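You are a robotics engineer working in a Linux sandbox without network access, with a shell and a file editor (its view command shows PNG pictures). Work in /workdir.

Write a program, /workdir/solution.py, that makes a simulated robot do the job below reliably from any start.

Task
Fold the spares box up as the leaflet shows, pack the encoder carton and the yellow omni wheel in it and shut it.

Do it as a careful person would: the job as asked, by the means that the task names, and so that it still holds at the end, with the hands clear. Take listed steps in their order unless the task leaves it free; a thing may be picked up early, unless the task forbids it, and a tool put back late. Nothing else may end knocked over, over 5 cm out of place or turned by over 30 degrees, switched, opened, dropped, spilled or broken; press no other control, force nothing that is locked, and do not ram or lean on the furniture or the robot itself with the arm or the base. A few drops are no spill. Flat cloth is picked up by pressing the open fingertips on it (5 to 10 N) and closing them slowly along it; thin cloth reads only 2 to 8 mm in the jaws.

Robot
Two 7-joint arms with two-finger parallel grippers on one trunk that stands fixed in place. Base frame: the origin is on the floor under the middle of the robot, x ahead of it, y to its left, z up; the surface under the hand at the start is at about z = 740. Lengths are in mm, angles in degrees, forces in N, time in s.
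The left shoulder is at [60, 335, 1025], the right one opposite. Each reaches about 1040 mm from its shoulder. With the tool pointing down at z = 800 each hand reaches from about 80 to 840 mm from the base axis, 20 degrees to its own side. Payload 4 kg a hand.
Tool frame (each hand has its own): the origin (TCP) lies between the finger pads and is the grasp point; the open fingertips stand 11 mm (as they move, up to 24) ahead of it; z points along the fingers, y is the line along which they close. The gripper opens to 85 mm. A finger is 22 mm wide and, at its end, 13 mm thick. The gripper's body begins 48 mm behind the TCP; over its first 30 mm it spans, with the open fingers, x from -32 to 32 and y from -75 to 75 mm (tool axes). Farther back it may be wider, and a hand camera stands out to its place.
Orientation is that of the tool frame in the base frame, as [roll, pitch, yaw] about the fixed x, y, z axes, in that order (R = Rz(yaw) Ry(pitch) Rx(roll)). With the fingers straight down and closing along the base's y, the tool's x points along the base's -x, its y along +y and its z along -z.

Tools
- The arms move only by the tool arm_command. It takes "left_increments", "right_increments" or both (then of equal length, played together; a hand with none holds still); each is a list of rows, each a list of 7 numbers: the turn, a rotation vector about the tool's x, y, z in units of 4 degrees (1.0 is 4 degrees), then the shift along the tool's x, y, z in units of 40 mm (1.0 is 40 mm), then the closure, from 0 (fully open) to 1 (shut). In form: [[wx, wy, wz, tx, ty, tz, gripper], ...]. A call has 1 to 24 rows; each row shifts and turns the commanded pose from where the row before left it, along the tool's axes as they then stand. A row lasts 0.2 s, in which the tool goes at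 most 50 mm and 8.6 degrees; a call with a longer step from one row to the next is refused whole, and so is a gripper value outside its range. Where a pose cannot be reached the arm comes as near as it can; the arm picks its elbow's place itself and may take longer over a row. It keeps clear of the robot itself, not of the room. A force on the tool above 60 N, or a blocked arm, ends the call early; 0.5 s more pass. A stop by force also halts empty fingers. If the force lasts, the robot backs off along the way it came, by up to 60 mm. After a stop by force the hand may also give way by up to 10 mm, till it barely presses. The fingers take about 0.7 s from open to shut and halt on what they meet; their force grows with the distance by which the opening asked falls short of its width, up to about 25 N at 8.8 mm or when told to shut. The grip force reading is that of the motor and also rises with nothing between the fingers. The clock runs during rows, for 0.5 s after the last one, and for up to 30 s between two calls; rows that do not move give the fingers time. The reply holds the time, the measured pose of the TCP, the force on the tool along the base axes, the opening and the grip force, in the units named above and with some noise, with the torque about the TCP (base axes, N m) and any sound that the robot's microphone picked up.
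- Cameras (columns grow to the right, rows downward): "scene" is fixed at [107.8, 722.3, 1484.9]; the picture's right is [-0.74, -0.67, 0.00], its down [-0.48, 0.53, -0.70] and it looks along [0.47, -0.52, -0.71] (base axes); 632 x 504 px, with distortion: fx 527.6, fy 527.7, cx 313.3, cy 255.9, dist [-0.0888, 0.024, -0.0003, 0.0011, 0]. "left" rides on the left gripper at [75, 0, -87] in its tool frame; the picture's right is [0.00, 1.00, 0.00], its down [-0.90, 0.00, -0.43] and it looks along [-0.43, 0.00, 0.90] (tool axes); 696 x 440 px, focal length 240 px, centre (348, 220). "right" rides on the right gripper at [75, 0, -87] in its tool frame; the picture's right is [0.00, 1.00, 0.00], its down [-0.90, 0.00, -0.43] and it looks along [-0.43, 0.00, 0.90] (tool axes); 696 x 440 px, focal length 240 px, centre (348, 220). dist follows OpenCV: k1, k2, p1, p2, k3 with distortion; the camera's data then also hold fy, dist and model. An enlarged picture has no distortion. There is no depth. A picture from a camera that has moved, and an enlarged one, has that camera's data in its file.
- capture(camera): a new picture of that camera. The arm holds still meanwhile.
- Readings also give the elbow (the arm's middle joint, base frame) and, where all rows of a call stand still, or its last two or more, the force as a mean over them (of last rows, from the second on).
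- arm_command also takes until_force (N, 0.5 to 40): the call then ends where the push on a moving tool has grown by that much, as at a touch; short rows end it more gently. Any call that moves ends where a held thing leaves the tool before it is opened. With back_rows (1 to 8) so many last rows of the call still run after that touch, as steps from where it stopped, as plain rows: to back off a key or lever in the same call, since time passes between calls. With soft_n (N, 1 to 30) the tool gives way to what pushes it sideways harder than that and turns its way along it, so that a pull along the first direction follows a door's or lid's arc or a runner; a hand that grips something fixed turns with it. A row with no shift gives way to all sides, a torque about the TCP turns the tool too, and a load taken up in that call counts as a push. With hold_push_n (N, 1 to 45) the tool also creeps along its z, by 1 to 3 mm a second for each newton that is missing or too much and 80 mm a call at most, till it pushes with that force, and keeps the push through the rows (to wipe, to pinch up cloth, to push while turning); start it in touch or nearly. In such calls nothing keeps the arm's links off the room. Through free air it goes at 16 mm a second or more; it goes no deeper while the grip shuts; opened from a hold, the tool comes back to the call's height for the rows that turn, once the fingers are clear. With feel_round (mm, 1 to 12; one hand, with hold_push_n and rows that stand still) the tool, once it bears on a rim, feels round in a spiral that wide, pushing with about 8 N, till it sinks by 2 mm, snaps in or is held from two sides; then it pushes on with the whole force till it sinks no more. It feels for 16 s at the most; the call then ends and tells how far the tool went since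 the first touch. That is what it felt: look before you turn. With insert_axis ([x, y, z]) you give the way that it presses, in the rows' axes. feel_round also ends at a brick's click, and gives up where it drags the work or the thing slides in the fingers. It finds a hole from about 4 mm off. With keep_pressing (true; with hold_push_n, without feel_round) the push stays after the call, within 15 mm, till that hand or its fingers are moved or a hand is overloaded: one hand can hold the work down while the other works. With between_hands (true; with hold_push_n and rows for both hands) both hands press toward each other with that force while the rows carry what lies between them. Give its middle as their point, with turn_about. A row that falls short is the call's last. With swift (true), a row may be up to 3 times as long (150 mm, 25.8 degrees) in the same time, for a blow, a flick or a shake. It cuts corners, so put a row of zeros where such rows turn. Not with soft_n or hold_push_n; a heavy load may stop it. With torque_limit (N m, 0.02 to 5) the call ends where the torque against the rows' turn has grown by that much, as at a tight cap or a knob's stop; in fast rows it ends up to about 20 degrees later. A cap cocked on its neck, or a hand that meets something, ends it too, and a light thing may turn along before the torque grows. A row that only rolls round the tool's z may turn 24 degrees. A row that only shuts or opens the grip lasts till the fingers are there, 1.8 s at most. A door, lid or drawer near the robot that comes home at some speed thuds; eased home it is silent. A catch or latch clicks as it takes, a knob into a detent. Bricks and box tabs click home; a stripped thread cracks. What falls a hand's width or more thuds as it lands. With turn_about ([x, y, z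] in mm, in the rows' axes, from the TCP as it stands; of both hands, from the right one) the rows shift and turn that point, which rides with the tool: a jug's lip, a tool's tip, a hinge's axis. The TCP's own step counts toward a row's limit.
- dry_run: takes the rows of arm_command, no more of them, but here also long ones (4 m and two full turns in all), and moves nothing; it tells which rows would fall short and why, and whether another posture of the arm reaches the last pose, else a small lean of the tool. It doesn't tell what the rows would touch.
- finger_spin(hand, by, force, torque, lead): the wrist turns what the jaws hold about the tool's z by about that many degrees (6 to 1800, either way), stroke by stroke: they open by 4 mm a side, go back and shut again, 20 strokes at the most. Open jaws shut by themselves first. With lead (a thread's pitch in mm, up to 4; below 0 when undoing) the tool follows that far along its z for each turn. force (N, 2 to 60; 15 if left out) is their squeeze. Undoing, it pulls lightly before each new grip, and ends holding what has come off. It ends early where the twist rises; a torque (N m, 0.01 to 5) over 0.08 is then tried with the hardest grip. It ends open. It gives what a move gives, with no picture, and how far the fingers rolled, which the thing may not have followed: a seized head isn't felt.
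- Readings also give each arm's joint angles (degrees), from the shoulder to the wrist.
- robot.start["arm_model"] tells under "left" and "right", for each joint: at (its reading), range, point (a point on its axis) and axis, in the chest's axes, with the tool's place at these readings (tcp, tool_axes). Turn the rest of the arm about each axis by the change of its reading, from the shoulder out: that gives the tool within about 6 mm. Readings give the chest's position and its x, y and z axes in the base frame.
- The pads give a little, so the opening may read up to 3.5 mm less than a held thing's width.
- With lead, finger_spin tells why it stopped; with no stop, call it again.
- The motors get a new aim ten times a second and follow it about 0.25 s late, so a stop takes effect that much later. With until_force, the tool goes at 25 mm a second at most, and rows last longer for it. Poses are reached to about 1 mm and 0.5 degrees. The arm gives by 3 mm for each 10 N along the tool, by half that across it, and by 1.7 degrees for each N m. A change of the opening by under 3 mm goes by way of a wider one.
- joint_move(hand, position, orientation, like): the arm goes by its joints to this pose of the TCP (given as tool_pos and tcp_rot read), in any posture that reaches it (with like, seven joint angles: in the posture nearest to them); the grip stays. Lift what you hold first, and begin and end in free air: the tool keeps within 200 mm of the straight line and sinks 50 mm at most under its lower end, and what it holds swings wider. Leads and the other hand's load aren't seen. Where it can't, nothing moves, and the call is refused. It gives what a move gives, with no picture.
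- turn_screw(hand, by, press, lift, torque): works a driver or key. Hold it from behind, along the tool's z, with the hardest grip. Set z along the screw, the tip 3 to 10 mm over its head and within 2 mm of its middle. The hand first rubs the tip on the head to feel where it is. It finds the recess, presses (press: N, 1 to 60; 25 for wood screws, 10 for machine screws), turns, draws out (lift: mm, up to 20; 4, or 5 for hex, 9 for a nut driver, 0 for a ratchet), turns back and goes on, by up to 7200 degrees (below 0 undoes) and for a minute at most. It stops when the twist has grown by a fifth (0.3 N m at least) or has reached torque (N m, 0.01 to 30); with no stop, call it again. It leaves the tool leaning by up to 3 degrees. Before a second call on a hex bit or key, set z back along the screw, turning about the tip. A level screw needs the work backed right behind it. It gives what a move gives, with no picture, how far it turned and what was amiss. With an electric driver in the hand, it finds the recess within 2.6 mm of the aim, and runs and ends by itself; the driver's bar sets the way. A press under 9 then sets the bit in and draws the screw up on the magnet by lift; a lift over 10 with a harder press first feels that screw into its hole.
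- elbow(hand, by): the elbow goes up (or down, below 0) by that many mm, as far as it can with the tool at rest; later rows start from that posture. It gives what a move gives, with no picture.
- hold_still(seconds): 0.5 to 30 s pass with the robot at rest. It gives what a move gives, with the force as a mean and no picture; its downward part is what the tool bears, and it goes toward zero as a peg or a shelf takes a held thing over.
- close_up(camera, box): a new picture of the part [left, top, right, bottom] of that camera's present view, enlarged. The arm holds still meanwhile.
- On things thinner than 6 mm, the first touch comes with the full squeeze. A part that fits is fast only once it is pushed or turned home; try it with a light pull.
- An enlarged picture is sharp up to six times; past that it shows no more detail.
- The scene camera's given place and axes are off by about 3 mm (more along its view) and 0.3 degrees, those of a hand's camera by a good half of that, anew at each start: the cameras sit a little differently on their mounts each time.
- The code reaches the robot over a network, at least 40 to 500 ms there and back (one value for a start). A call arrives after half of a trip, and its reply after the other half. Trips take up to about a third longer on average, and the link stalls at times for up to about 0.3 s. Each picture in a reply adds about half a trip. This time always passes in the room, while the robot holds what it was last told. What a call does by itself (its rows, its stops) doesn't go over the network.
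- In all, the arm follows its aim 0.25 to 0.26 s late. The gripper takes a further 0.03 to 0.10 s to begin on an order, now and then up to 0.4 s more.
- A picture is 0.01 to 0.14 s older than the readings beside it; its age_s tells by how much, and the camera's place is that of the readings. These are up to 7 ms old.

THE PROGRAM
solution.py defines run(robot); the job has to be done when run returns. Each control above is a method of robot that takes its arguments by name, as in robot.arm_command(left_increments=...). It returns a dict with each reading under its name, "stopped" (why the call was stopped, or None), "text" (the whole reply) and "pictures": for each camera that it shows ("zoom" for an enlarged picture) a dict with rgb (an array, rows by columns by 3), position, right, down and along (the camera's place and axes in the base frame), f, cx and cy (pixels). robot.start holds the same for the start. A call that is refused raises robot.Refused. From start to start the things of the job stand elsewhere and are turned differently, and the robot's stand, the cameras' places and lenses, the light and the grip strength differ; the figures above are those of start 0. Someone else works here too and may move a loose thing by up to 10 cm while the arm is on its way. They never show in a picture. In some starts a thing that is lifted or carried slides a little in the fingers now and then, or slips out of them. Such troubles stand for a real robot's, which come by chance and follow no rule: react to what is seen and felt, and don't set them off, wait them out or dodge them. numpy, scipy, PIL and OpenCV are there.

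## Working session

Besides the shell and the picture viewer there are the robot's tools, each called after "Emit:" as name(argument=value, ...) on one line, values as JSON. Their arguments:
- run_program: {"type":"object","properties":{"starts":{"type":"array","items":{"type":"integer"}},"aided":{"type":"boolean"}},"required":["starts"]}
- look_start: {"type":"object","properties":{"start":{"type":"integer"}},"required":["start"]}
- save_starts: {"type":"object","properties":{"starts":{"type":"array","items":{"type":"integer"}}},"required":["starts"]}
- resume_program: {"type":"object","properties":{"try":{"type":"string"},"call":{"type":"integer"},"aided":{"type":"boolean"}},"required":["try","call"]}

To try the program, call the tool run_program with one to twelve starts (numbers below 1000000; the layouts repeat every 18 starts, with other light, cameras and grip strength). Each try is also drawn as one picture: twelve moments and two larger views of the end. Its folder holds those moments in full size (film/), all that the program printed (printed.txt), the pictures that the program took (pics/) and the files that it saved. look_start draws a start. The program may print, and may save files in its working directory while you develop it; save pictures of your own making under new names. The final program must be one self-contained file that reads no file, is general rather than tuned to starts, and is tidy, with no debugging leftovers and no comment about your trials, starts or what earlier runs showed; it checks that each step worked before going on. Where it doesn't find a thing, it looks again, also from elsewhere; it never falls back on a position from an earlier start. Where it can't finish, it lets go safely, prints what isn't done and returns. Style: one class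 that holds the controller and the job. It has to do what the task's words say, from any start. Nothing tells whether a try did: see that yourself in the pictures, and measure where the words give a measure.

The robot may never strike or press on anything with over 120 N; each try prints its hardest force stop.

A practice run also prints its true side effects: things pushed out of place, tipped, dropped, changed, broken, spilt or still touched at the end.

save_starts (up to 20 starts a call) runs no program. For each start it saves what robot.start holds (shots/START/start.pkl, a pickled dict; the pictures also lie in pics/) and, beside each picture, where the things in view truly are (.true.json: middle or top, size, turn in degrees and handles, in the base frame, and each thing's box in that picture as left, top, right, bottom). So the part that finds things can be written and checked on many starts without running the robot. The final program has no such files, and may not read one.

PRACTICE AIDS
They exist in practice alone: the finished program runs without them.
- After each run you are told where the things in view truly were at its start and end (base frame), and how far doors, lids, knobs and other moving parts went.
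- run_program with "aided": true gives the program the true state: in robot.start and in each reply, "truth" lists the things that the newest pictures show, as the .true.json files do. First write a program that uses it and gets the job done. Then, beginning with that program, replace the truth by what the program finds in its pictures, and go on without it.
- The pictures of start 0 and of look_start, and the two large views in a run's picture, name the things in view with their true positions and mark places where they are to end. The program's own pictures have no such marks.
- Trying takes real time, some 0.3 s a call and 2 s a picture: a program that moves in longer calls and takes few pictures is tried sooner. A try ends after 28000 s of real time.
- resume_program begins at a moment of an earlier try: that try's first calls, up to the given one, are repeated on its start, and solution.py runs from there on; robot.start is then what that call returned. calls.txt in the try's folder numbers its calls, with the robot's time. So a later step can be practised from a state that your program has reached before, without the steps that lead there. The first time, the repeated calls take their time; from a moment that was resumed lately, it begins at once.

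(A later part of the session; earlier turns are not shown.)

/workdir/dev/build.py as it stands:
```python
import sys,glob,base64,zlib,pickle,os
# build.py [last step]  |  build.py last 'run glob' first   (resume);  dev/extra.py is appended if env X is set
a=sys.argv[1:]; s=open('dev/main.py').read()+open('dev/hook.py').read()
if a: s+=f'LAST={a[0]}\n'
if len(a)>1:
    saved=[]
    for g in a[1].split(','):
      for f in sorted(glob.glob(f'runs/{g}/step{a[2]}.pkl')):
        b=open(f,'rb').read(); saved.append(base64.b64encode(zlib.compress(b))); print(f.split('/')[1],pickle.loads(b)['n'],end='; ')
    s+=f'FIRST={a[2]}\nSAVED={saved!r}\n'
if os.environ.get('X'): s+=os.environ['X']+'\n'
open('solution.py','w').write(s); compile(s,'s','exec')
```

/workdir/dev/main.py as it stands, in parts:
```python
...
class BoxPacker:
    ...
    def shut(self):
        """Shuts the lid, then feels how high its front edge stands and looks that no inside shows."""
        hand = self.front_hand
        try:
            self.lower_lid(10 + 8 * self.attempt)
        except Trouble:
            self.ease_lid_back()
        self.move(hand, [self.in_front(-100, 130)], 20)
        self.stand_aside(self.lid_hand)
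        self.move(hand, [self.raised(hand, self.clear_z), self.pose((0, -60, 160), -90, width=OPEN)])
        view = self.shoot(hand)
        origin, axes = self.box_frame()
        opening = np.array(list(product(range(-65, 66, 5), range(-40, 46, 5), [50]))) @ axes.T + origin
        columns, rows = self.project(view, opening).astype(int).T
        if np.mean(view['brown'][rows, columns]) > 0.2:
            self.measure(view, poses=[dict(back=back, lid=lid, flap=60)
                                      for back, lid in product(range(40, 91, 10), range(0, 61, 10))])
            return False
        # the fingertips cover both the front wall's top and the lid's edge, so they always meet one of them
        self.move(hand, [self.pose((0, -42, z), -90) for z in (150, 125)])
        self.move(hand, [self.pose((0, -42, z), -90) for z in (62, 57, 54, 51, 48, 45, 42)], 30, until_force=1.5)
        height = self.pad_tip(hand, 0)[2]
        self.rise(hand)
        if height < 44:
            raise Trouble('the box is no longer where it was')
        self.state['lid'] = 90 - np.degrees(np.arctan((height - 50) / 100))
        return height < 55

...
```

View /tmp/ends.png

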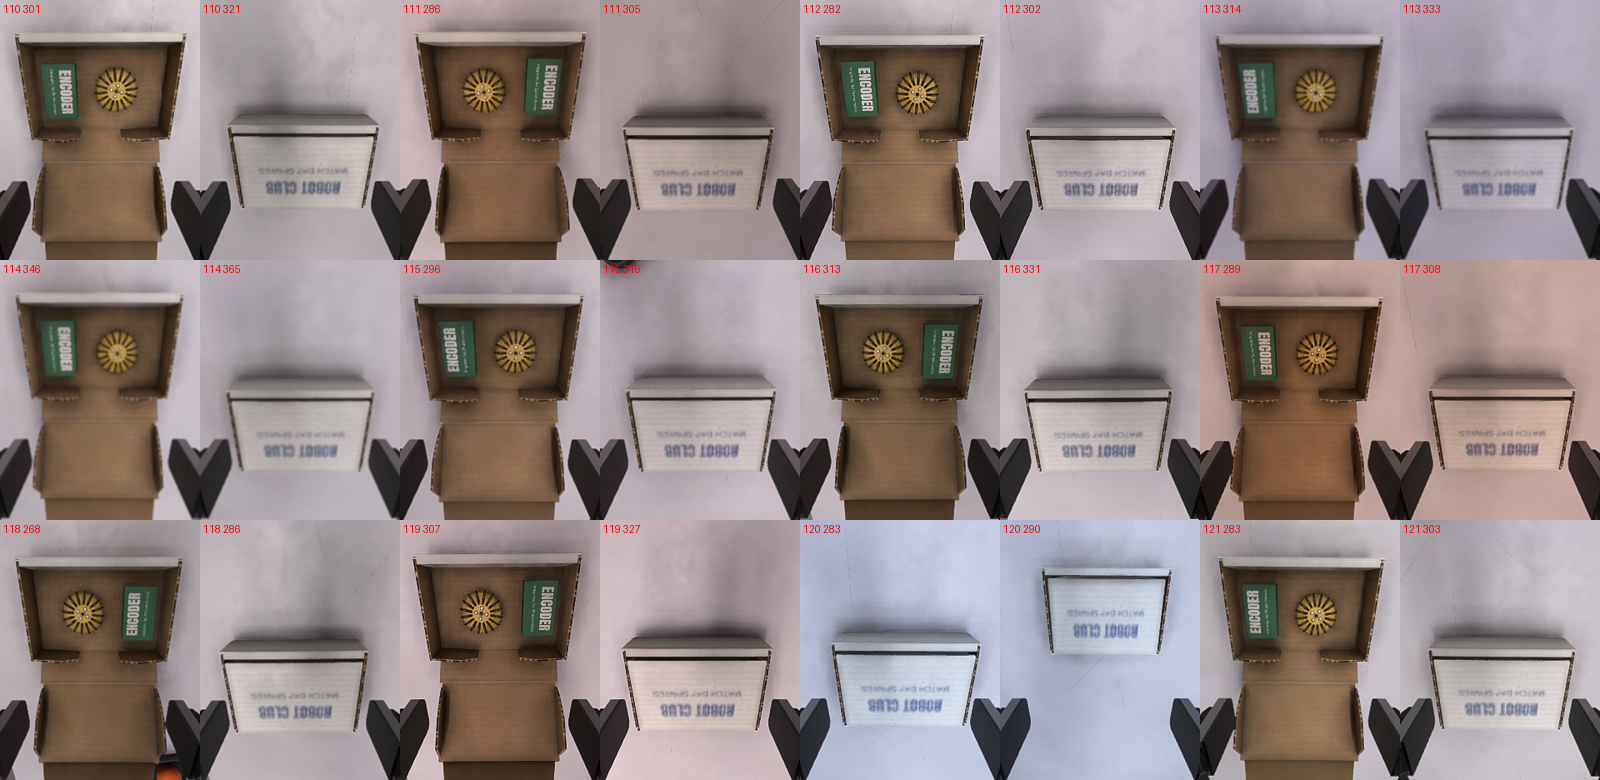

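```bash
cd /workdir && sed -i 's/self.pose((0, -42, z), -90)/self.pose((0, -48, z), -90)/g' dev/main.py && grep -n "(0, -48, z)" dev/main.py && python3 dev/build.py && cat dev/hook.py | head -80; cat dev/sum.py
```

```text
1368:        self.move(hand, [self.pose((0, -48, z), -90) for z in (150, 125)])
1369:        self.move(hand, [self.pose((0, -48, z), -90) for z in (62, 57, 54, 51, 48, 45, 42)], 30, until_force=1.5)


# ---- development hook ----
import pickle, base64, zlib, time as _time, traceback as _tb
np.set_printoptions(precision=1, suppress=True, linewidth=200)
LOG=open('log.txt','w')
def log(*a): print(*a,file=LOG,flush=True)
def short(n): return n if isinstance(n,str) else n[0][0].upper()+''.join('+-'[k<0] for k in n[1:])
def caller(): return next(f.name for f in _tb.extract_stack()[::-1] if f.name not in ('caller','call','move','move_both','together','<listcomp>'))
class Dev(BoxPacker):
    def __init__(s,robot):
        s.cam0={k:v for k,v in robot.start['pictures'].get('scene',{}).items() if k!='rgb'}; s.T={}; s.n=0; s.keep(robot.start); super().__init__(robot)
    def keep(s,r):
        for t in r.get('truth') or []:
            o=s.T.get(t['name'])
            if o and not any(k in t['name'] for k in ('spares','encoder','omni')) and np.abs(np.subtract(o['centre'],t['centre'])).max()>1.5: log('TROUBLE moved',t['name'],o['t'],s.n,o['centre'],t['centre'])
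            s.T[t['name'].replace('spares box ','')]=dict(t,t=s.n)
    def call(s,tool,**k):
        r=super().call(tool,**k); s.n+=1; s.keep(r)
        extra=[l[:150] for l in r['text'].split('\n') if l and not l.startswith(('left_','right_','time','chest','left joints','right joints','stops so far','picture'))]
        if extra and tool!='capture' and not ('left the tool' in extra[0] and not s.carrying): log('   !!',s.n,r['time'],extra)
        if tool=='arm_command':
            f={h[0]:r.get(h+'_mean force',r[h+'_wrist_force']) for h in SIDE if h+'_increments' in k}
            print(s.n,r['time'],caller(),*[f"{h} {np.round(s.box_frame()[1].T@v,1)}" for h,v in f.items()],*[r[h+'_width'] for h in SIDE if h[0] in f],*[f"hold {r[h+'_wrist_force'][2]:.0f}" for h in SIDE if s.held and s.held[0]==h],file=FLOG,flush=True)
            fn=caller()
            if fn in TRACE:
                h=[h for h in SIDE if h+'_increments' in k][0]
                for c in TRACE_CAMS:
                    c={'own':h,'other':s.other(h)}.get(c,c)
                    if c=='zoom':
                        p=s.scene_px(s.box_frame()[0]+(0,0,30)); q=s.robot.close_up(camera='scene',box=[int(x) for x in (*(p-(70,55)),*(p+(70,55)))])
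                    else: q=s.robot.capture(camera=c)
                    s.n+=1; s.keep(q)
                b=s.T['spares box']; e=s.in_box(np.array(b['centre'][:2],float))
                log('  ',s.n,fn,'F',np.round(s.box_frame()[1].T@f[h[0]],0),'w',r[h+'_width'],'tip',s.pad_tip(h,90),'box',e,' '.join(f"{short(n)}={s.true(n)['now']:.0f}" for n in TRACE[fn] if s.true(n) and s.true(n)['t']>s.n-len(TRACE_CAMS)))
        return r
    def move_both(s,ways,*a,**k):
        r=super().move_both(ways,*a,**k)
        for h in ways:
            p,R=s.measured(h); a=s.aim[h]
            print(s.n,h,caller(),int(ways[h][-1] is STAY),*np.round(p-a[0],2),*np.round(Rotation.from_matrix(R@a[1].T).as_rotvec(degrees=True),2),round(float(np.linalg.norm(r[h+'_wrist_force'])),1),file=ELOG,flush=True)
        return r
    def take_aim(s,h,width=None):
        if h in s.aim: print(s.n,h,'SYNC',0,*np.round(s.measured(h)[0]-s.aim[h][0],2),0,0,0,0,file=ELOG,flush=True)
        super().take_aim(h,width)
    def shoot(s,h):
        v=super().shoot(h); p,R=s.measured(h); a=s.aim[h]
        print(s.n,h,'SHOT',0,*np.round(p-a[0],2),*np.round(Rotation.from_matrix(R@a[1].T).as_rotvec(degrees=True),2),0,file=ELOG,flush=True); return v
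    def scene_px(s,p):
        c=s.cam0; q=np.array([c['right'],c['down'],c['along']])@(p-c['position']); return q[:2]/q[2]*c['f']+(c['cx'],c['cy'])
    def true(s,n):
        lr=lambda su:'right' if su*s.flip>0 else 'left'
        k={'front':'front wall','top':'wall top','inner':'inner wall','back':'back wall','lid':'lid','flap':'lid flap'}.get(n) or \
          {'side':'%s side','wing':'%s lid wing','ear':'%s '+('back' if n[-1]>0 else 'front')+' ear'}[n[0]]%lr(n[1])
        return s.T.get(k)
    def report(s,tag,names=()):
        out=f"{s.n} {s.readings['time']:.0f}s {tag} {s.box_pose()}"
        b=s.T.get('spares box')
        if b: out+=f" err {np.array([s.state['x']-b['centre'][0],s.state['y']-b['centre'][1],wrap(s.state['heading']-90-b['yaw'])])}"+('' if b['t']==s.n else '?')
        for n in s.bent:
            t=s.true(n); d=t and t['t']==s.n
            if n in names or (d and n[0]!='ear' and abs(t['now']-s.state[n])>7): out+=f" {short(n)}={s.state[n]:.0f}"+(f"/{t['now']:.0f}" if d else '')
        log(out)
    def measure(s,view,panels=(),poses=()):
        try: super().measure(view,panels,poses)
        finally: s.report(f'look {s.mismatch(view):.2f}',[*panels,*(poses[0] if poses else ())]); s.dump(view)
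    def shut(s):
        r=super().shut(); log(s.n,'shut',r,round(s.state['lid']),{n:s.true(n) and s.true(n)['now'] for n in ('back','lid','flap')}); return r
    def dump(s,view):
        d=s.render(view,s.state,(0,0,696,440),1); im=view['rgb'][...,::-1].copy()
        im[cv2.morphologyEx(d,cv2.MORPH_GRADIENT,np.ones((2,2)))>0]=(255,0,0); cv2.imwrite(f'fit{s.n:03d}.png',im)
        pickle.dump({k:v for k,v in vars(s).items() if k in('state','flip','bent','table_colour','table')},open(f'state{s.n:03d}.pkl','wb'))
    def find_flat(s,h): super().find_flat(h); s.report('flat')
    def calibrate(s): super().calibrate(); s.report('cal'); log('   ',np.array([s.state[k] for k in MOUNT]))
    def plan(s): w=super().plan(); log(s.n,'plan',w[0],w[len(w)//2],w[-1],f'{s.spot_cost(w[-1]):.1f}'); return w
    def find_good(s,view,name,z=0):
        f=super().find_good(view,name,z); t=s.T.get(name) or s.T.get('yellow '+name)
        if view['position'][2]<1100: log(s.n,name,f,t and (t['centre'],t['yaw']),f is not None and s.in_box(f[:2]))
        return f
    def repeat(s,step,*a,**k):
import sys,glob,re,os
# sum.py runno : one short paragraph per start
n=sys.argv[1] if len(sys.argv)>1 else sorted(os.listdir('runs'))[-1][:3]
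for d in sorted(glob.glob(f'runs/{n}_*'),key=lambda d:int(d.split('start')[1])):
    if not os.path.exists(d+'/log.txt'): print('##',d,'no log'); continue
    L=open(d+'/log.txt').read().split('\n'); out=[]
    for l in L:
        if l.startswith(('RETRY','TROUBLE')) or ' shut ' in l: out.append('\n    '+l[:130]+'\n   ')
        elif l.startswith('   !!'):
            m=re.match(r"   !! (\d+) \S+ ..(.*)",l); t=m.group(2)
            if 'as much as was asked' not in t and 'click' not in t: out.append(f'[{m.group(1)} {t[:70]}]')
        elif ' cal ' in l: out.append('cal '+l.split(' cal ')[1].split(' err')[0].replace('  ',' ')+' '+l.split()[1])
        elif ' look ' in l:
            a=re.findall(r'(\S+=\S+)',l); e=re.search(r'err \[(.*?)\]',l)
            out+=[x for x in a if not (x[0]=='E' and '=-' in x)]
            if e and max(abs(float(x)) for x in e.group(1).split())>3: out.append(f'ERR@{l.split()[0]}[{e.group(1)}]')
        elif re.match(r'\d+ (encoder|omni)',l):
            m=re.search(r'\[([^\[]*)\]$',l)
            if not m: out.append(l.split()[1][0]+'=None')
            elif max(abs(float(x)) for x in m.group(1).split())<70: out.append(l.split()[1][0]+'('+','.join(m.group(1).split())+')')
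    print('##',d[5:],open(d+'/printed.txt').read().strip().split('\n')[-1][:70]); print('   ',' '.join(out))
```

Emit:
run_program(starts=[122,123,124,125,126,127,128,129,130,131,132,133], aided=false)

```text
start 122: the program ran to its end; ended at 581 s after 276 calls; force stops 0; side effects: none; picture: runs/084_start122/film.png
truly, at the start (base frame, mm): spares box middle [403.0, -97.0, 741.0], turned 48.0 degrees; encoder carton middle [552.0, 135.0, 749.0], turned 69.0 degrees; spares box inside top [402.0, -96.0, 743.0], turned 48.0 degrees; yellow omni wheel middle [342.0, -320.0, 748.0], turned -135.0 degrees; spares box right back ear middle [414.0, 34.0, 741.0], turned to 0.0 degrees (shut 90.0, open 0.0); spares box right side middle [474.0, -19.0, 741.0], turned to -0.0 degrees (shut 90.0, open 0.0); spares box right lid wing middle [348.0, 78.0, 741.0], turned to 0.0 degrees (shut 90.0, open 0.0); spares box back wall middle [344.0, -44.0, 741.0], turned to -0.0 degrees (shut 90.0, open 0.0); spares box right front ear middle [535.0, -74.0, 741.0], turned to -0.0 degrees (shut 90.0, open 0.0); spares box lid middle [288.0, 6.0, 741.0], turned to -0.0 degrees (shut 90.0, open 0.0); orange ball middle [669.0, -292.0, 765.0], turned 64.0 degrees; spares box left front ear middle [395.0, -230.0, 741.0], turned to -0.0 degrees (shut 90.0, open 0.0); ball dish middle [669.0, -292.0, 749.0], turned -119.0 degrees; spares box inner wall middle [503.0, -186.0, 741.0], turned to -0.0 degrees (shut 90.0, open 0.0); spares box lid flap middle [235.0, 53.0, 741.0], turned to 0.0 degrees (shut 90.0, open 0.0); spares box front wall middle [463.0, -151.0, 741.0], turned to -0.0 degrees (shut 90.0, open 0.0)
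truly, at the end (base frame, mm): spares box middle [471.0, -24.0, 741.0], turned -1.0 degrees; encoder carton middle [522.0, -23.0, 752.0], turned 90.0 degrees; orange ball middle [669.0, -292.0, 765.0], turned 64.0 degrees; ball dish middle [669.0, -292.0, 749.0], turned -119.0 degrees
truly, parts that move: spares box right back ear turns from 90 (shut) to 0 (open) degrees: 0 at the start, -27.8 to 156 on the way, 89.4 at the end; spares box right side turns from 90 (shut) to 0 (open) degrees: -0 at the start, -0 to 146.2 on the way, 89.3 at the end; spares box right lid wing turns from 90 (shut) to 0 (open) degrees: 0 at the start, 0 to 165.7 on the way, 91.6 at the end; spares box back wall turns from 90 (shut) to 0 (open) degrees: -0 at the start, -0.2 to 90.5 on the way, 87.3 at the end; spares box right front ear turns from 90 (shut) to 0 (open) degrees: -0 at the start, -27.8 to 155.7 on the way, 89.6 at the end; spares box lid turns from 90 (shut) to 0 (open) degrees: -0 at the start, -0.2 to 92.2 on the way, 92.2 at the end; spares box left front ear turns from 90 (shut) to 0 (open) degrees: -0 at the start, -51.4 to 156.3 on the way, 89.6 at the end; spares box inner wall turns from 90 (shut) to 0 (open) degrees: -0 at the start, -0 to 108.8 on the way, 96.7 at the end
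The box is folded, packed and shut.

start 123: the program ran to its end; ended at 540 s after 261 calls; force stops 0; side effects: none; picture: runs/084_start123/film.png
truly, at the start (base frame, mm): spares box middle [464.0, -99.0, 741.0], turned 180.0 degrees; encoder carton middle [416.0, 211.0, 749.0], turned 123.0 degrees; spares box inside top [464.0, -101.0, 743.0], turned 180.0 degrees; yellow omni wheel middle [292.0, -497.0, 748.0], turned 161.0 degrees; orange ball middle [456.0, -405.0, 765.0], turned 106.0 degrees; ball dish middle [456.0, -405.0, 749.0], turned -77.0 degrees; spares box lid flap middle [464.0, -325.0, 741.0], turned to 0.0 degrees (shut 90.0, open 0.0); spares box lid middle [464.0, -254.0, 741.0], turned to -0.0 degrees (shut 90.0, open 0.0); spares box left lid wing middle [558.0, -257.0, 741.0], turned to 0.0 degrees (shut 90.0, open 0.0); spares box right lid wing middle [370.0, -257.0, 741.0], turned to 0.0 degrees (shut 90.0, open 0.0); spares box left front ear middle [569.0, -17.0, 741.0], turned to -0.0 degrees (shut 90.0, open 0.0); spares box inner wall middle [464.0, 34.0, 741.0], turned to 0.0 degrees (shut 90.0, open 0.0); spares box wall top middle [464.0, 8.0, 741.0], turned to -0.0 degrees (shut 90.0, open 0.0); spares box front wall middle [464.0, -19.0, 741.0], turned to -0.0 degrees (shut 90.0, open 0.0); spares box back wall middle [464.0, -179.0, 741.0], turned to -0.0 degrees (shut 90.0, open 0.0); spares box left back ear middle [569.0, -179.0, 741.0], turned to 0.0 degrees (shut 90.0, open 0.0)
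truly, at the end (base frame, mm): orange ball middle [456.0, -405.0, 765.0], turned 106.0 degrees; ball dish middle [456.0, -405.0, 749.0], turned -77.0 degrees
truly, parts that move: spares box lid flap turns from 90 (shut) to 0 (open) degrees: 0 at the start, 0 to 104.9 on the way, 87.1 at the end; spares box lid turns from 90 (shut) to 0 (open) degrees: -0 at the start, -0.3 to 92.3 on the way, 92.3 at the end; spares box left lid wing turns from 90 (shut) to 0 (open) degrees: 0 at the start, 0 to 166 on the way, 91.5 at the end; spares box right lid wing turns from 90 (shut) to 0 (open) degrees: 0 at the start, 0 to 169.9 on the way, 98.2 at the end; spares box left front ear turns from 90 (shut) to 0 (open) degrees: -0 at the start, -27.9 to 154 on the way, 89.6 at the end; spares box inner wall turns from 90 (shut) to 0 (open) degrees: 0 at the start, -1.6 to 108.7 on the way, 96.2 at the end; spares box wall top turns from 90 (shut) to 0 (open) degrees: -0 at the start, -0 to 103 on the way, 83 at the end; spares box front wall turns from 90 (shut) to 0 (open) degrees: -0 at the start, -0.1 to 90.2 on the way, 89.4 at the end
The box is folded, packed and shut.

start 124: the program ran to its end; ended at 549 s after 263 calls; force stops 0; side effects: none; picture: runs/084_start124/film.png
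truly, at the start (base frame, mm): spares box middle [482.0, 30.0, 741.0], turned 9.0 degrees; encoder carton middle [576.0, 352.0, 749.0], turned -125.0 degrees; spares box inside top [482.0, 32.0, 743.0], turned 9.0 degrees; yellow omni wheel middle [664.0, -134.0, 748.0], turned -31.0 degrees; spares box inner wall middle [502.0, -102.0, 741.0], turned to 0.0 degrees (shut 90.0, open 0.0); spares box left front ear middle [391.0, -67.0, 741.0], turned to -0.0 degrees (shut 90.0, open 0.0); spares box wall top middle [498.0, -76.0, 741.0], turned to -0.0 degrees (shut 90.0, open 0.0); spares box front wall middle [494.0, -49.0, 741.0], turned to -0.0 degrees (shut 90.0, open 0.0); spares box lid flap middle [448.0, 253.0, 741.0], turned to 0.0 degrees (shut 90.0, open 0.0); spares box lid middle [459.0, 183.0, 741.0], turned to -0.0 degrees (shut 90.0, open 0.0); spares box left side middle [378.0, 14.0, 741.0], turned to -0.0 degrees (shut 90.0, open 0.0); spares box right lid wing middle [551.0, 200.0, 741.0], turned to 0.0 degrees (shut 90.0, open 0.0); spares box right front ear middle [599.0, -36.0, 741.0], turned to -0.0 degrees (shut 90.0, open 0.0); spares box left lid wing middle [366.0, 172.0, 741.0], turned to 0.0 degrees (shut 90.0, open 0.0); spares box back wall middle [470.0, 109.0, 741.0], turned to -0.0 degrees (shut 90.0, open 0.0); spares box right back ear middle [574.0, 125.0, 741.0], turned to 0.0 degrees (shut 90.0, open 0.0)
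truly, at the end (base frame, mm): spares box middle [504.0, 29.0, 741.0], turned -2.0 degrees; orange ball middle [670.0, -280.0, 765.0], turned 106.0 degrees; ball dish middle [670.0, -280.0, 749.0], turned -77.0 degrees
truly, parts that move: spares box inner wall turns from 90 (shut) to 0 (open) degrees: 0 at the start, 0 to 109.9 on the way, 95.5 at the end; spares box left front ear turns from 90 (shut) to 0 (open) degrees: -0 at the start, -45.6 to 157.3 on the way, 89.6 at the end; spares box wall top turns from 90 (shut) to 0 (open) degrees: -0 at the start, -0 to 103.8 on the way, 83.6 at the end; spares box front wall turns from 90 (shut) to 0 (open) degrees: -0 at the start, -0.1 to 90.6 on the way, 89.4 at the end; spares box lid flap turns from 90 (shut) to 0 (open) degrees: 0 at the start, 0 to 108.1 on the way, 87.1 at the end; spares box lid turns from 90 (shut) to 0 (open) degrees: -0 at the start, -0.2 to 92.4 on the way, 92.4 at the end; spares box left side turns from 90 (shut) to 0 (open) degrees: -0 at the start, -0 to 151 on the way, 90 at the end; spares box right lid wing turns from 90 (shut) to 0 (open) degrees: 0 at the start, 0 to 165.9 on the way, 91.8 at the end
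The box is folded, packed and shut.

start 125: the program ran to its end; ended at 549 s after 250 calls; force stops 0; side effects: none; picture: runs/084_start125/film.png
truly, at the start (base frame, mm): spares box middle [351.0, -15.0, 741.0], turned -28.0 degrees; encoder carton middle [327.0, 329.0, 749.0], turned 38.0 degrees; spares box inside top [352.0, -13.0, 743.0], turned -28.0 degrees; yellow omni wheel middle [371.0, -308.0, 748.0], turned -48.0 degrees; spares box right front ear middle [406.0, -136.0, 741.0], turned to -0.0 degrees (shut 90.0, open 0.0); spares box right side middle [444.0, -64.0, 741.0], turned to -0.0 degrees (shut 90.0, open 0.0); spares box lid flap middle [456.0, 185.0, 741.0], turned to 0.0 degrees (shut 90.0, open 0.0); spares box lid middle [423.0, 123.0, 741.0], turned to -0.0 degrees (shut 90.0, open 0.0); orange ball middle [609.0, -373.0, 765.0], turned 87.0 degrees; spares box left lid wing middle [342.0, 169.0, 741.0], turned to 0.0 degrees (shut 90.0, open 0.0); spares box right lid wing middle [508.0, 81.0, 741.0], turned to 0.0 degrees (shut 90.0, open 0.0); spares box back wall middle [389.0, 56.0, 741.0], turned to -0.0 degrees (shut 90.0, open 0.0); ball dish middle [609.0, -373.0, 749.0], turned -96.0 degrees; spares box right back ear middle [481.0, 7.0, 741.0], turned to 0.0 degrees (shut 90.0, open 0.0); spares box left back ear middle [295.0, 105.0, 741.0], turned to 0.0 degrees (shut 90.0, open 0.0); spares box front wall middle [314.0, -86.0, 741.0], turned to -0.0 degrees (shut 90.0, open 0.0)
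truly, at the end (base frame, mm): spares box middle [464.0, 0.0, 741.0], turned 2.0 degrees; orange ball middle [609.0, -373.0, 765.0], turned 87.0 degrees; ball dish middle [609.0, -373.0, 749.0], turned -96.0 degrees; duct tape middle [780.0, 450.0, 764.0], turned -90.0 degrees; sticky notes middle [790.0, -550.0, 745.0], turned -76.0 degrees
truly, parts that move: spares box right front ear turns from 90 (shut) to 0 (open) degrees: -0 at the start, -27.5 to 157.5 on the way, 89.6 at the end; spares box right side turns from 90 (shut) to 0 (open) degrees: -0 at the start, -0 to 146.1 on the way, 89.1 at the end; spares box lid flap turns from 90 (shut) to 0 (open) degrees: 0 at the start, 0 to 112.4 on the way, 87.3 at the end; spares box lid turns from 90 (shut) to 0 (open) degrees: -0 at the start, -0.3 to 92.2 on the way, 92.2 at the end; spares box left lid wing turns from 90 (shut) to 0 (open) degrees: 0 at the start, 0 to 166.7 on the way, 97.1 at the end; spares box right lid wing turns from 90 (shut) to 0 (open) degrees: 0 at the start, 0 to 168.3 on the way, 93.2 at the end; spares box back wall turns from 90 (shut) to 0 (open) degrees: -0 at the start, -0.2 to 90.5 on the way, 87.3 at the end; spares box right back ear turns from 90 (shut) to 0 (open) degrees: 0 at the start, -27.5 to 156.6 on the way, 89.4 at the end
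The box is folded, packed and shut.

start 126: the program ran to its end; ended at 627 s after 313 calls; force stops 0; side effects: none; picture: runs/084_start126/film.png
truly, at the start (base frame, mm): spares box middle [445.0, 248.0, 741.0], turned -153.0 degrees; encoder carton middle [499.0, 479.0, 749.0], turned -24.0 degrees; spares box inside top [446.0, 246.0, 743.0], turned -153.0 degrees; yellow omni wheel middle [499.0, -100.0, 748.0], turned -42.0 degrees; spares box right lid wing middle [434.0, 64.0, 741.0], turned to 0.0 degrees (shut 90.0, open 0.0); spares box right back ear middle [388.0, 129.0, 741.0], turned to 0.0 degrees (shut 90.0, open 0.0); spares box lid middle [516.0, 110.0, 741.0], turned to -0.0 degrees (shut 90.0, open 0.0); spares box lid flap middle [549.0, 47.0, 741.0], turned to 0.0 degrees (shut 90.0, open 0.0); spares box right side middle [352.0, 200.0, 741.0], turned to -0.0 degrees (shut 90.0, open 0.0); spares box back wall middle [482.0, 176.0, 741.0], turned to -0.0 degrees (shut 90.0, open 0.0); orange ball middle [488.0, -210.0, 765.0], turned 71.0 degrees; spares box left front ear middle [501.0, 369.0, 741.0], turned to -0.0 degrees (shut 90.0, open 0.0); ball dish middle [488.0, -210.0, 749.0], turned -112.0 degrees; spares box left lid wing middle [601.0, 151.0, 741.0], turned to 0.0 degrees (shut 90.0, open 0.0); spares box right front ear middle [314.0, 273.0, 741.0], turned to -0.0 degrees (shut 90.0, open 0.0); spares box inner wall middle [384.0, 367.0, 741.0], turned to 0.0 degrees (shut 90.0, open 0.0)
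truly, at the end (base frame, mm): spares box middle [483.0, 55.0, 741.0], turned 2.0 degrees; orange ball middle [488.0, -210.0, 765.0], turned 71.0 degrees; ball dish middle [488.0, -210.0, 749.0], turned -112.0 degrees
truly, parts that move: spares box right lid wing turns from 90 (shut) to 0 (open) degrees: 0 at the start, 0 to 166.8 on the way, 91.5 at the end; spares box right back ear turns from 90 (shut) to 0 (open) degrees: 0 at the start, -27.9 to 156.8 on the way, 89.4 at the end; spares box lid turns from 90 (shut) to 0 (open) degrees: -0 at the start, -0.3 to 92.2 on the way, 92.2 at the end; spares box lid flap turns from 90 (shut) to 0 (open) degrees: 0 at the start, 0 to 103.1 on the way, 87.3 at the end; spares box right side turns from 90 (shut) to 0 (open) degrees: -0 at the start, -0 to 146.5 on the way, 89.2 at the end; spares box back wall turns from 90 (shut) to 0 (open) degrees: -0 at the start, -0.2 to 90.5 on the way, 87.3 at the end; spares box left front ear turns from 90 (shut) to 0 (open) degrees: -0 at the start, -53.3 to 159.3 on the way, 89.6 at the end; spares box left lid wing turns from 90 (shut) to 0 (open) degrees: 0 at the start, 0 to 165.8 on the way, 95.9 at the end
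The box is folded, packed and shut.

start 127: the program ran to its end; ended at 656 s after 314 calls; force stops 0; side effects: none; picture: runs/084_start127/film.png
truly, at the start (base frame, mm): spares box middle [527.0, -140.0, 741.0], turned -26.0 degrees; encoder carton middle [428.0, 237.0, 749.0], turned 74.0 degrees; spares box inside top [528.0, -138.0, 743.0], turned -26.0 degrees; yellow omni wheel middle [349.0, -251.0, 748.0], turned 79.0 degrees; orange ball middle [499.0, -358.0, 765.0], turned 69.0 degrees; spares box inner wall middle [470.0, -261.0, 741.0], turned to 0.0 degrees (shut 90.0, open 0.0); ball dish middle [499.0, -358.0, 749.0], turned -114.0 degrees; spares box wall top middle [481.0, -237.0, 741.0], turned to -0.0 degrees (shut 90.0, open 0.0); spares box left lid wing middle [511.0, 43.0, 741.0], turned to 0.0 degrees (shut 90.0, open 0.0); spares box front wall middle [493.0, -212.0, 741.0], turned to -0.0 degrees (shut 90.0, open 0.0); spares box left back ear middle [467.0, -23.0, 741.0], turned to 0.0 degrees (shut 90.0, open 0.0); spares box right front ear middle [586.0, -260.0, 741.0], turned to -0.0 degrees (shut 90.0, open 0.0); spares box left front ear middle [397.0, -169.0, 741.0], turned to -0.0 degrees (shut 90.0, open 0.0); spares box lid middle [594.0, 0.0, 741.0], turned to -0.0 degrees (shut 90.0, open 0.0); spares box lid flap middle [625.0, 64.0, 741.0], turned to 0.0 degrees (shut 90.0, open 0.0); spares box left side middle [432.0, -95.0, 741.0], turned to -0.0 degrees (shut 90.0, open 0.0)
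truly, at the end (base frame, mm): spares box middle [478.0, 2.0, 741.0], turned -179.0 degrees; orange ball middle [499.0, -358.0, 765.0], turned 69.0 degrees; ball dish middle [499.0, -358.0, 749.0], turned -114.0 degrees
truly, parts that move: spares box inner wall turns from 90 (shut) to 0 (open) degrees: 0 at the start, 0 to 110.1 on the way, 97.7 at the end; spares box wall top turns from 90 (shut) to 0 (open) degrees: -0 at the start, -0 to 106.5 on the way, 81.3 at the end; spares box left lid wing turns from 90 (shut) to 0 (open) degrees: 0 at the start, 0 to 166.4 on the way, 91.7 at the end; spares box front wall turns from 90 (shut) to 0 (open) degrees: -0 at the start, -0.1 to 90.6 on the way, 89.4 at the end; spares box left back ear turns from 90 (shut) to 0 (open) degrees: 0 at the start, -27.9 to 157.3 on the way, 89.4 at the end; spares box right front ear turns from 90 (shut) to 0 (open) degrees: -0 at the start, -42.7 to 156.5 on the way, 89.6 at the end; spares box left front ear turns from 90 (shut) to 0 (open) degrees: -0 at the start, -27.9 to 154.4 on the way, 89.6 at the end; spares box lid turns from 90 (shut) to 0 (open) degrees: -0 at the start, -0.3 to 92.2 on the way, 92.2 at the end
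The box is folded, packed and shut.

start 128: the program ran to its end; ended at 574 s after 293 calls; force stops 0; side effects: none; picture: runs/084_start128/film.png
truly, at the start (base frame, mm): spares box middle [420.0, -173.0, 741.0], turned -67.0 degrees; encoder carton middle [452.0, 152.0, 749.0], turned -175.0 degrees; spares box inside top [422.0, -173.0, 743.0], turned -67.0 degrees; yellow omni wheel middle [580.0, -318.0, 748.0], turned 140.0 degrees; orange ball middle [602.0, -442.0, 765.0], turned 96.0 degrees; spares box left back ear middle [454.0, -46.0, 741.0], turned to 0.0 degrees (shut 90.0, open 0.0); spares box left lid wing middle [530.0, -26.0, 741.0], turned to 0.0 degrees (shut 90.0, open 0.0); ball dish middle [602.0, -442.0, 749.0], turned -87.0 degrees; spares box left side middle [380.0, -76.0, 741.0], turned to -0.0 degrees (shut 90.0, open 0.0); spares box back wall middle [495.0, -142.0, 741.0], turned to -0.0 degrees (shut 90.0, open 0.0); spares box lid middle [564.0, -114.0, 741.0], turned to -0.0 degrees (shut 90.0, open 0.0); spares box lid flap middle [629.0, -87.0, 741.0], turned to 0.0 degrees (shut 90.0, open 0.0); spares box left front ear middle [304.0, -108.0, 741.0], turned to -0.0 degrees (shut 90.0, open 0.0); spares box right side middle [461.0, -270.0, 741.0], turned to -0.0 degrees (shut 90.0, open 0.0); spares box right back ear middle [534.0, -240.0, 741.0], turned to 0.0 degrees (shut 90.0, open 0.0); spares box right front ear middle [385.0, -302.0, 741.0], turned to -0.0 degrees (shut 90.0, open 0.0)
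truly, at the end (base frame, mm): spares box middle [473.0, -9.0, 741.0], turned -1.0 degrees; orange ball middle [602.0, -442.0, 765.0], turned 96.0 degrees; ball dish middle [602.0, -442.0, 749.0], turned -87.0 degrees
truly, parts that move: spares box left back ear turns from 90 (shut) to 0 (open) degrees: 0 at the start, -50.7 to 155 on the way, 89.4 at the end; spares box left lid wing turns from 90 (shut) to 0 (open) degrees: 0 at the start, 0 to 164.5 on the way, 95.2 at the end; spares box left side turns from 90 (shut) to 0 (open) degrees: -0 at the start, -0 to 152.4 on the way, 89.8 at the end; spares box back wall turns from 90 (shut) to 0 (open) degrees: -0 at the start, -0.2 to 90.5 on the way, 87.3 at the end; spares box lid turns from 90 (shut) to 0 (open) degrees: -0 at the start, -0.2 to 92.3 on the way, 92.3 at the end; spares box lid flap turns from 90 (shut) to 0 (open) degrees: 0 at the start, 0 to 107.5 on the way, 87 at the end; spares box left front ear turns from 90 (shut) to 0 (open) degrees: -0 at the start, -50.8 to 156.6 on the way, 89.6 at the end; spares box right side turns from 90 (shut) to 0 (open) degrees: -0 at the start, -0 to 146.6 on the way, 89.1 at the end
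The box is folded, packed and shut.

start 129: the program ran to its end; ended at 589 s after 274 calls; force stops 0; side effects: none; picture: runs/084_start129/film.png
truly, at the start (base frame, mm): spares box middle [471.0, 153.0, 741.0], turned -179.0 degrees; encoder carton middle [464.0, 374.0, 749.0], turned -167.0 degrees; spares box inside top [471.0, 151.0, 743.0], turned -179.0 degrees; yellow omni wheel middle [336.0, -240.0, 748.0], turned 156.0 degrees; spares box right lid wing middle [381.0, -7.0, 741.0], turned to 0.0 degrees (shut 90.0, open 0.0); spares box right back ear middle [368.0, 71.0, 741.0], turned to 0.0 degrees (shut 90.0, open 0.0); spares box lid middle [475.0, -2.0, 741.0], turned to -0.0 degrees (shut 90.0, open 0.0); spares box lid flap middle [477.0, -73.0, 741.0], turned to 0.0 degrees (shut 90.0, open 0.0); spares box back wall middle [473.0, 73.0, 741.0], turned to -0.0 degrees (shut 90.0, open 0.0); spares box inner wall middle [468.0, 287.0, 741.0], turned to 0.0 degrees (shut 90.0, open 0.0); spares box wall top middle [468.0, 260.0, 741.0], turned to -0.0 degrees (shut 90.0, open 0.0); spares box right side middle [366.0, 150.0, 741.0], turned to -0.0 degrees (shut 90.0, open 0.0); spares box left lid wing middle [569.0, -2.0, 741.0], turned to 0.0 degrees (shut 90.0, open 0.0); spares box left front ear middle [574.0, 238.0, 741.0], turned to -0.0 degrees (shut 90.0, open 0.0); leaflet middle [714.0, 240.0, 873.0], turned -85.0 degrees; spares box front wall middle [469.0, 233.0, 741.0], turned to -0.0 degrees (shut 90.0, open 0.0)
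truly, at the end (base frame, mm): spares box inside top [435.0, 37.0, 743.0], turned 176.0 degrees; leaflet middle [714.0, 240.0, 873.0], turned -85.0 degrees
truly, parts that move: spares box right lid wing turns from 90 (shut) to 0 (open) degrees: 0 at the start, 0 to 167.9 on the way, 97.7 at the end; spares box right back ear turns from 90 (shut) to 0 (open) degrees: 0 at the start, -56.3 to 154.3 on the way, 89.4 at the end; spares box lid turns from 90 (shut) to 0 (open) degrees: -0 at the start, -0.2 to 92.3 on the way, 92.3 at the end; spares box lid flap turns from 90 (shut) to 0 (open) degrees: 0 at the start, 0 to 110.1 on the way, 87.2 at the end; spares box back wall turns from 90 (shut) to 0 (open) degrees: -0 at the start, -0.2 to 90.5 on the way, 87.3 at the end; spares box inner wall turns from 90 (shut) to 0 (open) degrees: 0 at the start, 0 to 109 on the way, 96.2 at the end; spares box wall top turns from 90 (shut) to 0 (open) degrees: -0 at the start, -0 to 102.3 on the way, 83 at the end; spares box right side turns from 90 (shut) to 0 (open) degrees: -0 at the start, -0 to 154 on the way, 89.7 at the end
The box is folded, packed and shut.

start 130: the program ran to its end; ended at 534 s after 264 calls; force stops 0; side effects: none; picture: runs/084_start130/film.png
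truly, at the start (base frame, mm): spares box middle [522.0, 66.0, 741.0], turned -26.0 degrees; encoder carton middle [387.0, 325.0, 749.0], turned 167.0 degrees; spares box inside top [522.0, 67.0, 743.0], turned -26.0 degrees; yellow omni wheel middle [442.0, -159.0, 748.0], turned 131.0 degrees; spares box right front ear middle [580.0, -54.0, 741.0], turned to -0.0 degrees (shut 90.0, open 0.0); spares box inner wall middle [463.0, -54.0, 741.0], turned to 0.0 degrees (shut 90.0, open 0.0); spares box wall top middle [475.0, -30.0, 741.0], turned to -0.0 degrees (shut 90.0, open 0.0); spares box front wall middle [486.0, -6.0, 741.0], turned to -0.0 degrees (shut 90.0, open 0.0); spares box left lid wing middle [507.0, 249.0, 741.0], turned to 0.0 degrees (shut 90.0, open 0.0); spares box right side middle [616.0, 20.0, 741.0], turned to -0.0 degrees (shut 90.0, open 0.0); spares box lid flap middle [621.0, 269.0, 741.0], turned to 0.0 degrees (shut 90.0, open 0.0); spares box lid middle [590.0, 205.0, 741.0], turned to -0.0 degrees (shut 90.0, open 0.0); spares box left back ear middle [463.0, 184.0, 741.0], turned to 0.0 degrees (shut 90.0, open 0.0); spares box left front ear middle [391.0, 38.0, 741.0], turned to -0.0 degrees (shut 90.0, open 0.0); leaflet middle [813.0, -8.0, 873.0], turned -100.0 degrees; spares box right back ear middle [651.0, 91.0, 741.0], turned to 0.0 degrees (shut 90.0, open 0.0)
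truly, at the end (base frame, mm): spares box middle [479.0, 5.0, 741.0], turned 3.0 degrees; encoder carton middle [530.0, 8.0, 752.0], turned 93.0 degrees; orange ball middle [530.0, -352.0, 765.0], turned 123.0 degrees; ball dish middle [530.0, -352.0, 749.0], turned -60.0 degrees
truly, parts that move: spares box right front ear turns from 90 (shut) to 0 (open) degrees: -0 at the start, -26.5 to 155.2 on the way, 89.6 at the end; spares box inner wall turns from 90 (shut) to 0 (open) degrees: 0 at the start, -0.7 to 110.3 on the way, 97.5 at the end; spares box wall top turns from 90 (shut) to 0 (open) degrees: -0 at the start, -0 to 100.6 on the way, 81.5 at the end; spares box front wall turns from 90 (shut) to 0 (open) degrees: -0 at the start, -0.1 to 90.3 on the way, 89.4 at the end; spares box left lid wing turns from 90 (shut) to 0 (open) degrees: 0 at the start, 0 to 166.5 on the way, 96.3 at the end; spares box right side turns from 90 (shut) to 0 (open) degrees: -0 at the start, -0 to 145.7 on the way, 89.5 at the end; spares box lid flap turns from 90 (shut) to 0 (open) degrees: 0 at the start, 0 to 111.7 on the way, 87.4 at the end; spares box lid turns from 90 (shut) to 0 (open) degrees: -0 at the start, -0.3 to 92.2 on the way, 92.2 at the end
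The box is folded, packed and shut.

start 131: the program ran to its end; ended at 640 s after 280 calls; force stops 0; side effects: none; picture: runs/084_start131/film.png
truly, at the start (base frame, mm): spares box middle [460.0, -23.0, 741.0], turned -35.0 degrees; encoder carton middle [457.0, 270.0, 749.0], turned -50.0 degrees; spares box inside top [461.0, -22.0, 743.0], turned -35.0 degrees; yellow omni wheel middle [368.0, -185.0, 748.0], turned 44.0 degrees; spares box right front ear middle [498.0, -151.0, 741.0], turned to -0.0 degrees (shut 90.0, open 0.0); orange ball middle [498.0, -363.0, 765.0], turned 57.0 degrees; ball dish middle [498.0, -363.0, 749.0], turned -126.0 degrees; spares box inner wall middle [383.0, -133.0, 741.0], turned to 0.0 degrees (shut 90.0, open 0.0); spares box right side middle [546.0, -84.0, 741.0], turned to -0.0 degrees (shut 90.0, open 0.0); spares box wall top middle [398.0, -111.0, 741.0], turned to -0.0 degrees (shut 90.0, open 0.0); spares box front wall middle [414.0, -89.0, 741.0], turned to -0.0 degrees (shut 90.0, open 0.0); spares box left lid wing middle [473.0, 160.0, 741.0], turned to 0.0 degrees (shut 90.0, open 0.0); spares box left back ear middle [419.0, 102.0, 741.0], turned to 0.0 degrees (shut 90.0, open 0.0); spares box right back ear middle [591.0, -18.0, 741.0], turned to 0.0 degrees (shut 90.0, open 0.0); spares box lid middle [549.0, 104.0, 741.0], turned to -0.0 degrees (shut 90.0, open 0.0); spares box left side middle [373.0, 37.0, 741.0], turned to -0.0 degrees (shut 90.0, open 0.0)
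truly, at the end (base frame, mm): spares box middle [476.0, -3.0, 741.0], turned -4.0 degrees; orange ball middle [498.0, -363.0, 765.0], turned 57.0 degrees; ball dish middle [498.0, -363.0, 749.0], turned -126.0 degrees
truly, parts that move: spares box right front ear turns from 90 (shut) to 0 (open) degrees: -0 at the start, -27.9 to 155.9 on the way, 89.6 at the end; spares box inner wall turns from 90 (shut) to 0 (open) degrees: 0 at the start, 0 to 109.9 on the way, 97.6 at the end; spares box right side turns from 90 (shut) to 0 (open) degrees: -0 at the start, -0 to 146.6 on the way, 89.5 at the end; spares box wall top turns from 90 (shut) to 0 (open) degrees: -0 at the start, -0 to 102.3 on the way, 81.4 at the end; spares box front wall turns from 90 (shut) to 0 (open) degrees: -0 at the start, -0.1 to 90.5 on the way, 89.4 at the end; spares box left lid wing turns from 90 (shut) to 0 (open) degrees: 0 at the start, 0 to 167.4 on the way, 97.2 at the end; spares box left back ear turns from 90 (shut) to 0 (open) degrees: 0 at the start, -50.1 to 156 on the way, 89.4 at the end; spares box right back ear turns from 90 (shut) to 0 (open) degrees: 0 at the start, -27.9 to 156.8 on the way, 89.4 at the end
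The box is folded, packed and shut.

start 132: the program ran to its end; ended at 622 s after 322 calls; force stops 0; side effects: none; picture: runs/084_start132/film.png
truly, at the start (base frame, mm): spares box middle [569.0, 183.0, 741.0], turned 179.0 degrees; encoder carton middle [426.0, 342.0, 749.0], turned 148.0 degrees; spares box inside top [569.0, 181.0, 743.0], turned 179.0 degrees; yellow omni wheel middle [492.0, -217.0, 748.0], turned -143.0 degrees; spares box lid flap middle [565.0, -43.0, 741.0], turned to 0.0 degrees (shut 90.0, open 0.0); spares box lid middle [566.0, 28.0, 741.0], turned to -0.0 degrees (shut 90.0, open 0.0); spares box right lid wing middle [472.0, 27.0, 741.0], turned to 0.0 degrees (shut 90.0, open 0.0); spares box left lid wing middle [660.0, 24.0, 741.0], turned to 0.0 degrees (shut 90.0, open 0.0); spares box back wall middle [567.0, 103.0, 741.0], turned to -0.0 degrees (shut 90.0, open 0.0); spares box right back ear middle [462.0, 105.0, 741.0], turned to 0.0 degrees (shut 90.0, open 0.0); spares box inner wall middle [571.0, 317.0, 741.0], turned to 0.0 degrees (shut 90.0, open 0.0); orange ball middle [749.0, -220.0, 765.0], turned 113.0 degrees; spares box wall top middle [571.0, 290.0, 741.0], turned to -0.0 degrees (shut 90.0, open 0.0); spares box right front ear middle [465.0, 267.0, 741.0], turned to -0.0 degrees (shut 90.0, open 0.0); ball dish middle [749.0, -220.0, 749.0], turned -70.0 degrees; spares box left back ear middle [672.0, 102.0, 741.0], turned to 0.0 degrees (shut 90.0, open 0.0)
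truly, at the end (base frame, mm): spares box middle [509.0, 10.0, 741.0], turned 0.0 degrees
truly, parts that move: spares box lid flap turns from 90 (shut) to 0 (open) degrees: 0 at the start, 0 to 107 on the way, 87.3 at the end; spares box lid turns from 90 (shut) to 0 (open) degrees: -0 at the start, -0.3 to 92.1 on the way, 92.1 at the end; spares box right lid wing turns from 90 (shut) to 0 (open) degrees: 0 at the start, 0 to 167 on the way, 91.9 at the end; spares box left lid wing turns from 90 (shut) to 0 (open) degrees: 0 at the start, 0 to 167.1 on the way, 96.8 at the end; spares box back wall turns from 90 (shut) to 0 (open) degrees: -0 at the start, -0.2 to 90.5 on the way, 87.3 at the end; spares box right back ear turns from 90 (shut) to 0 (open) degrees: 0 at the start, -27.9 to 155.9 on the way, 89.4 at the end; spares box inner wall turns from 90 (shut) to 0 (open) degrees: 0 at the start, -1.6 to 110.3 on the way, 98.7 at the end; spares box wall top turns from 90 (shut) to 0 (open) degrees: -0 at the start, -0 to 100 on the way, 80.4 at the end
The box is folded, packed and shut.

start 133: the program ran to its end; ended at 559 s after 280 calls; force stops 0; side effects: none; picture: runs/084_start133/film.png
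truly, at the start (base frame, mm): spares box middle [656.0, 59.0, 741.0], turned 56.0 degrees; encoder carton middle [481.0, 332.0, 749.0], turned -78.0 degrees; spares box inside top [654.0, 59.0, 743.0], turned 56.0 degrees; yellow omni wheel middle [442.0, -59.0, 748.0], turned -113.0 degrees; spares box right lid wing middle [577.0, 225.0, 741.0], turned to 0.0 degrees (shut 90.0, open 0.0); spares box lid flap middle [468.0, 185.0, 741.0], turned to 0.0 degrees (shut 90.0, open 0.0); spares box lid middle [527.0, 145.0, 741.0], turned to -0.0 degrees (shut 90.0, open 0.0); spares box right back ear middle [648.0, 190.0, 741.0], turned to 0.0 degrees (shut 90.0, open 0.0); spares box back wall middle [589.0, 103.0, 741.0], turned to -0.0 degrees (shut 90.0, open 0.0); spares box left lid wing middle [472.0, 69.0, 741.0], turned to 0.0 degrees (shut 90.0, open 0.0); spares box left back ear middle [531.0, 16.0, 741.0], turned to 0.0 degrees (shut 90.0, open 0.0); spares box left side middle [597.0, -29.0, 741.0], turned to -0.0 degrees (shut 90.0, open 0.0); orange ball middle [631.0, -234.0, 765.0], turned 126.0 degrees; spares box right side middle [714.0, 146.0, 741.0], turned to -0.0 degrees (shut 90.0, open 0.0); ball dish middle [631.0, -234.0, 749.0], turned -57.0 degrees; spares box left front ear middle [665.0, -75.0, 741.0], turned to -0.0 degrees (shut 90.0, open 0.0)
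truly, at the end (base frame, mm): spares box middle [552.0, -16.0, 741.0], turned 0.0 degrees; ball dish middle [631.0, -234.0, 749.0], turned -57.0 degrees
truly, parts that move: spares box right lid wing turns from 90 (shut) to 0 (open) degrees: 0 at the start, 0 to 167.9 on the way, 92.2 at the end; spares box lid flap turns from 90 (shut) to 0 (open) degrees: 0 at the start, 0 to 104.7 on the way, 87.3 at the end; spares box lid turns from 90 (shut) to 0 (open) degrees: -0 at the start, -0.2 to 92.2 on the way, 92.2 at the end; spares box right back ear turns from 90 (shut) to 0 (open) degrees: 0 at the start, -27.9 to 155.8 on the way, 89.4 at the end; spares box back wall turns from 90 (shut) to 0 (open) degrees: -0 at the start, -0.2 to 90.5 on the way, 87.3 at the end; spares box left lid wing turns from 90 (shut) to 0 (open) degrees: 0 at the start, 0 to 165.3 on the way, 95.5 at the end; spares box left back ear turns from 90 (shut) to 0 (open) degrees: 0 at the start, -55.8 to 157.5 on the way, 89.4 at the end; spares box left side turns from 90 (shut) to 0 (open) degrees: -0 at the start, -0.1 to 153.9 on the way, 90.1 at the end
The box is folded, packed and shut.
```

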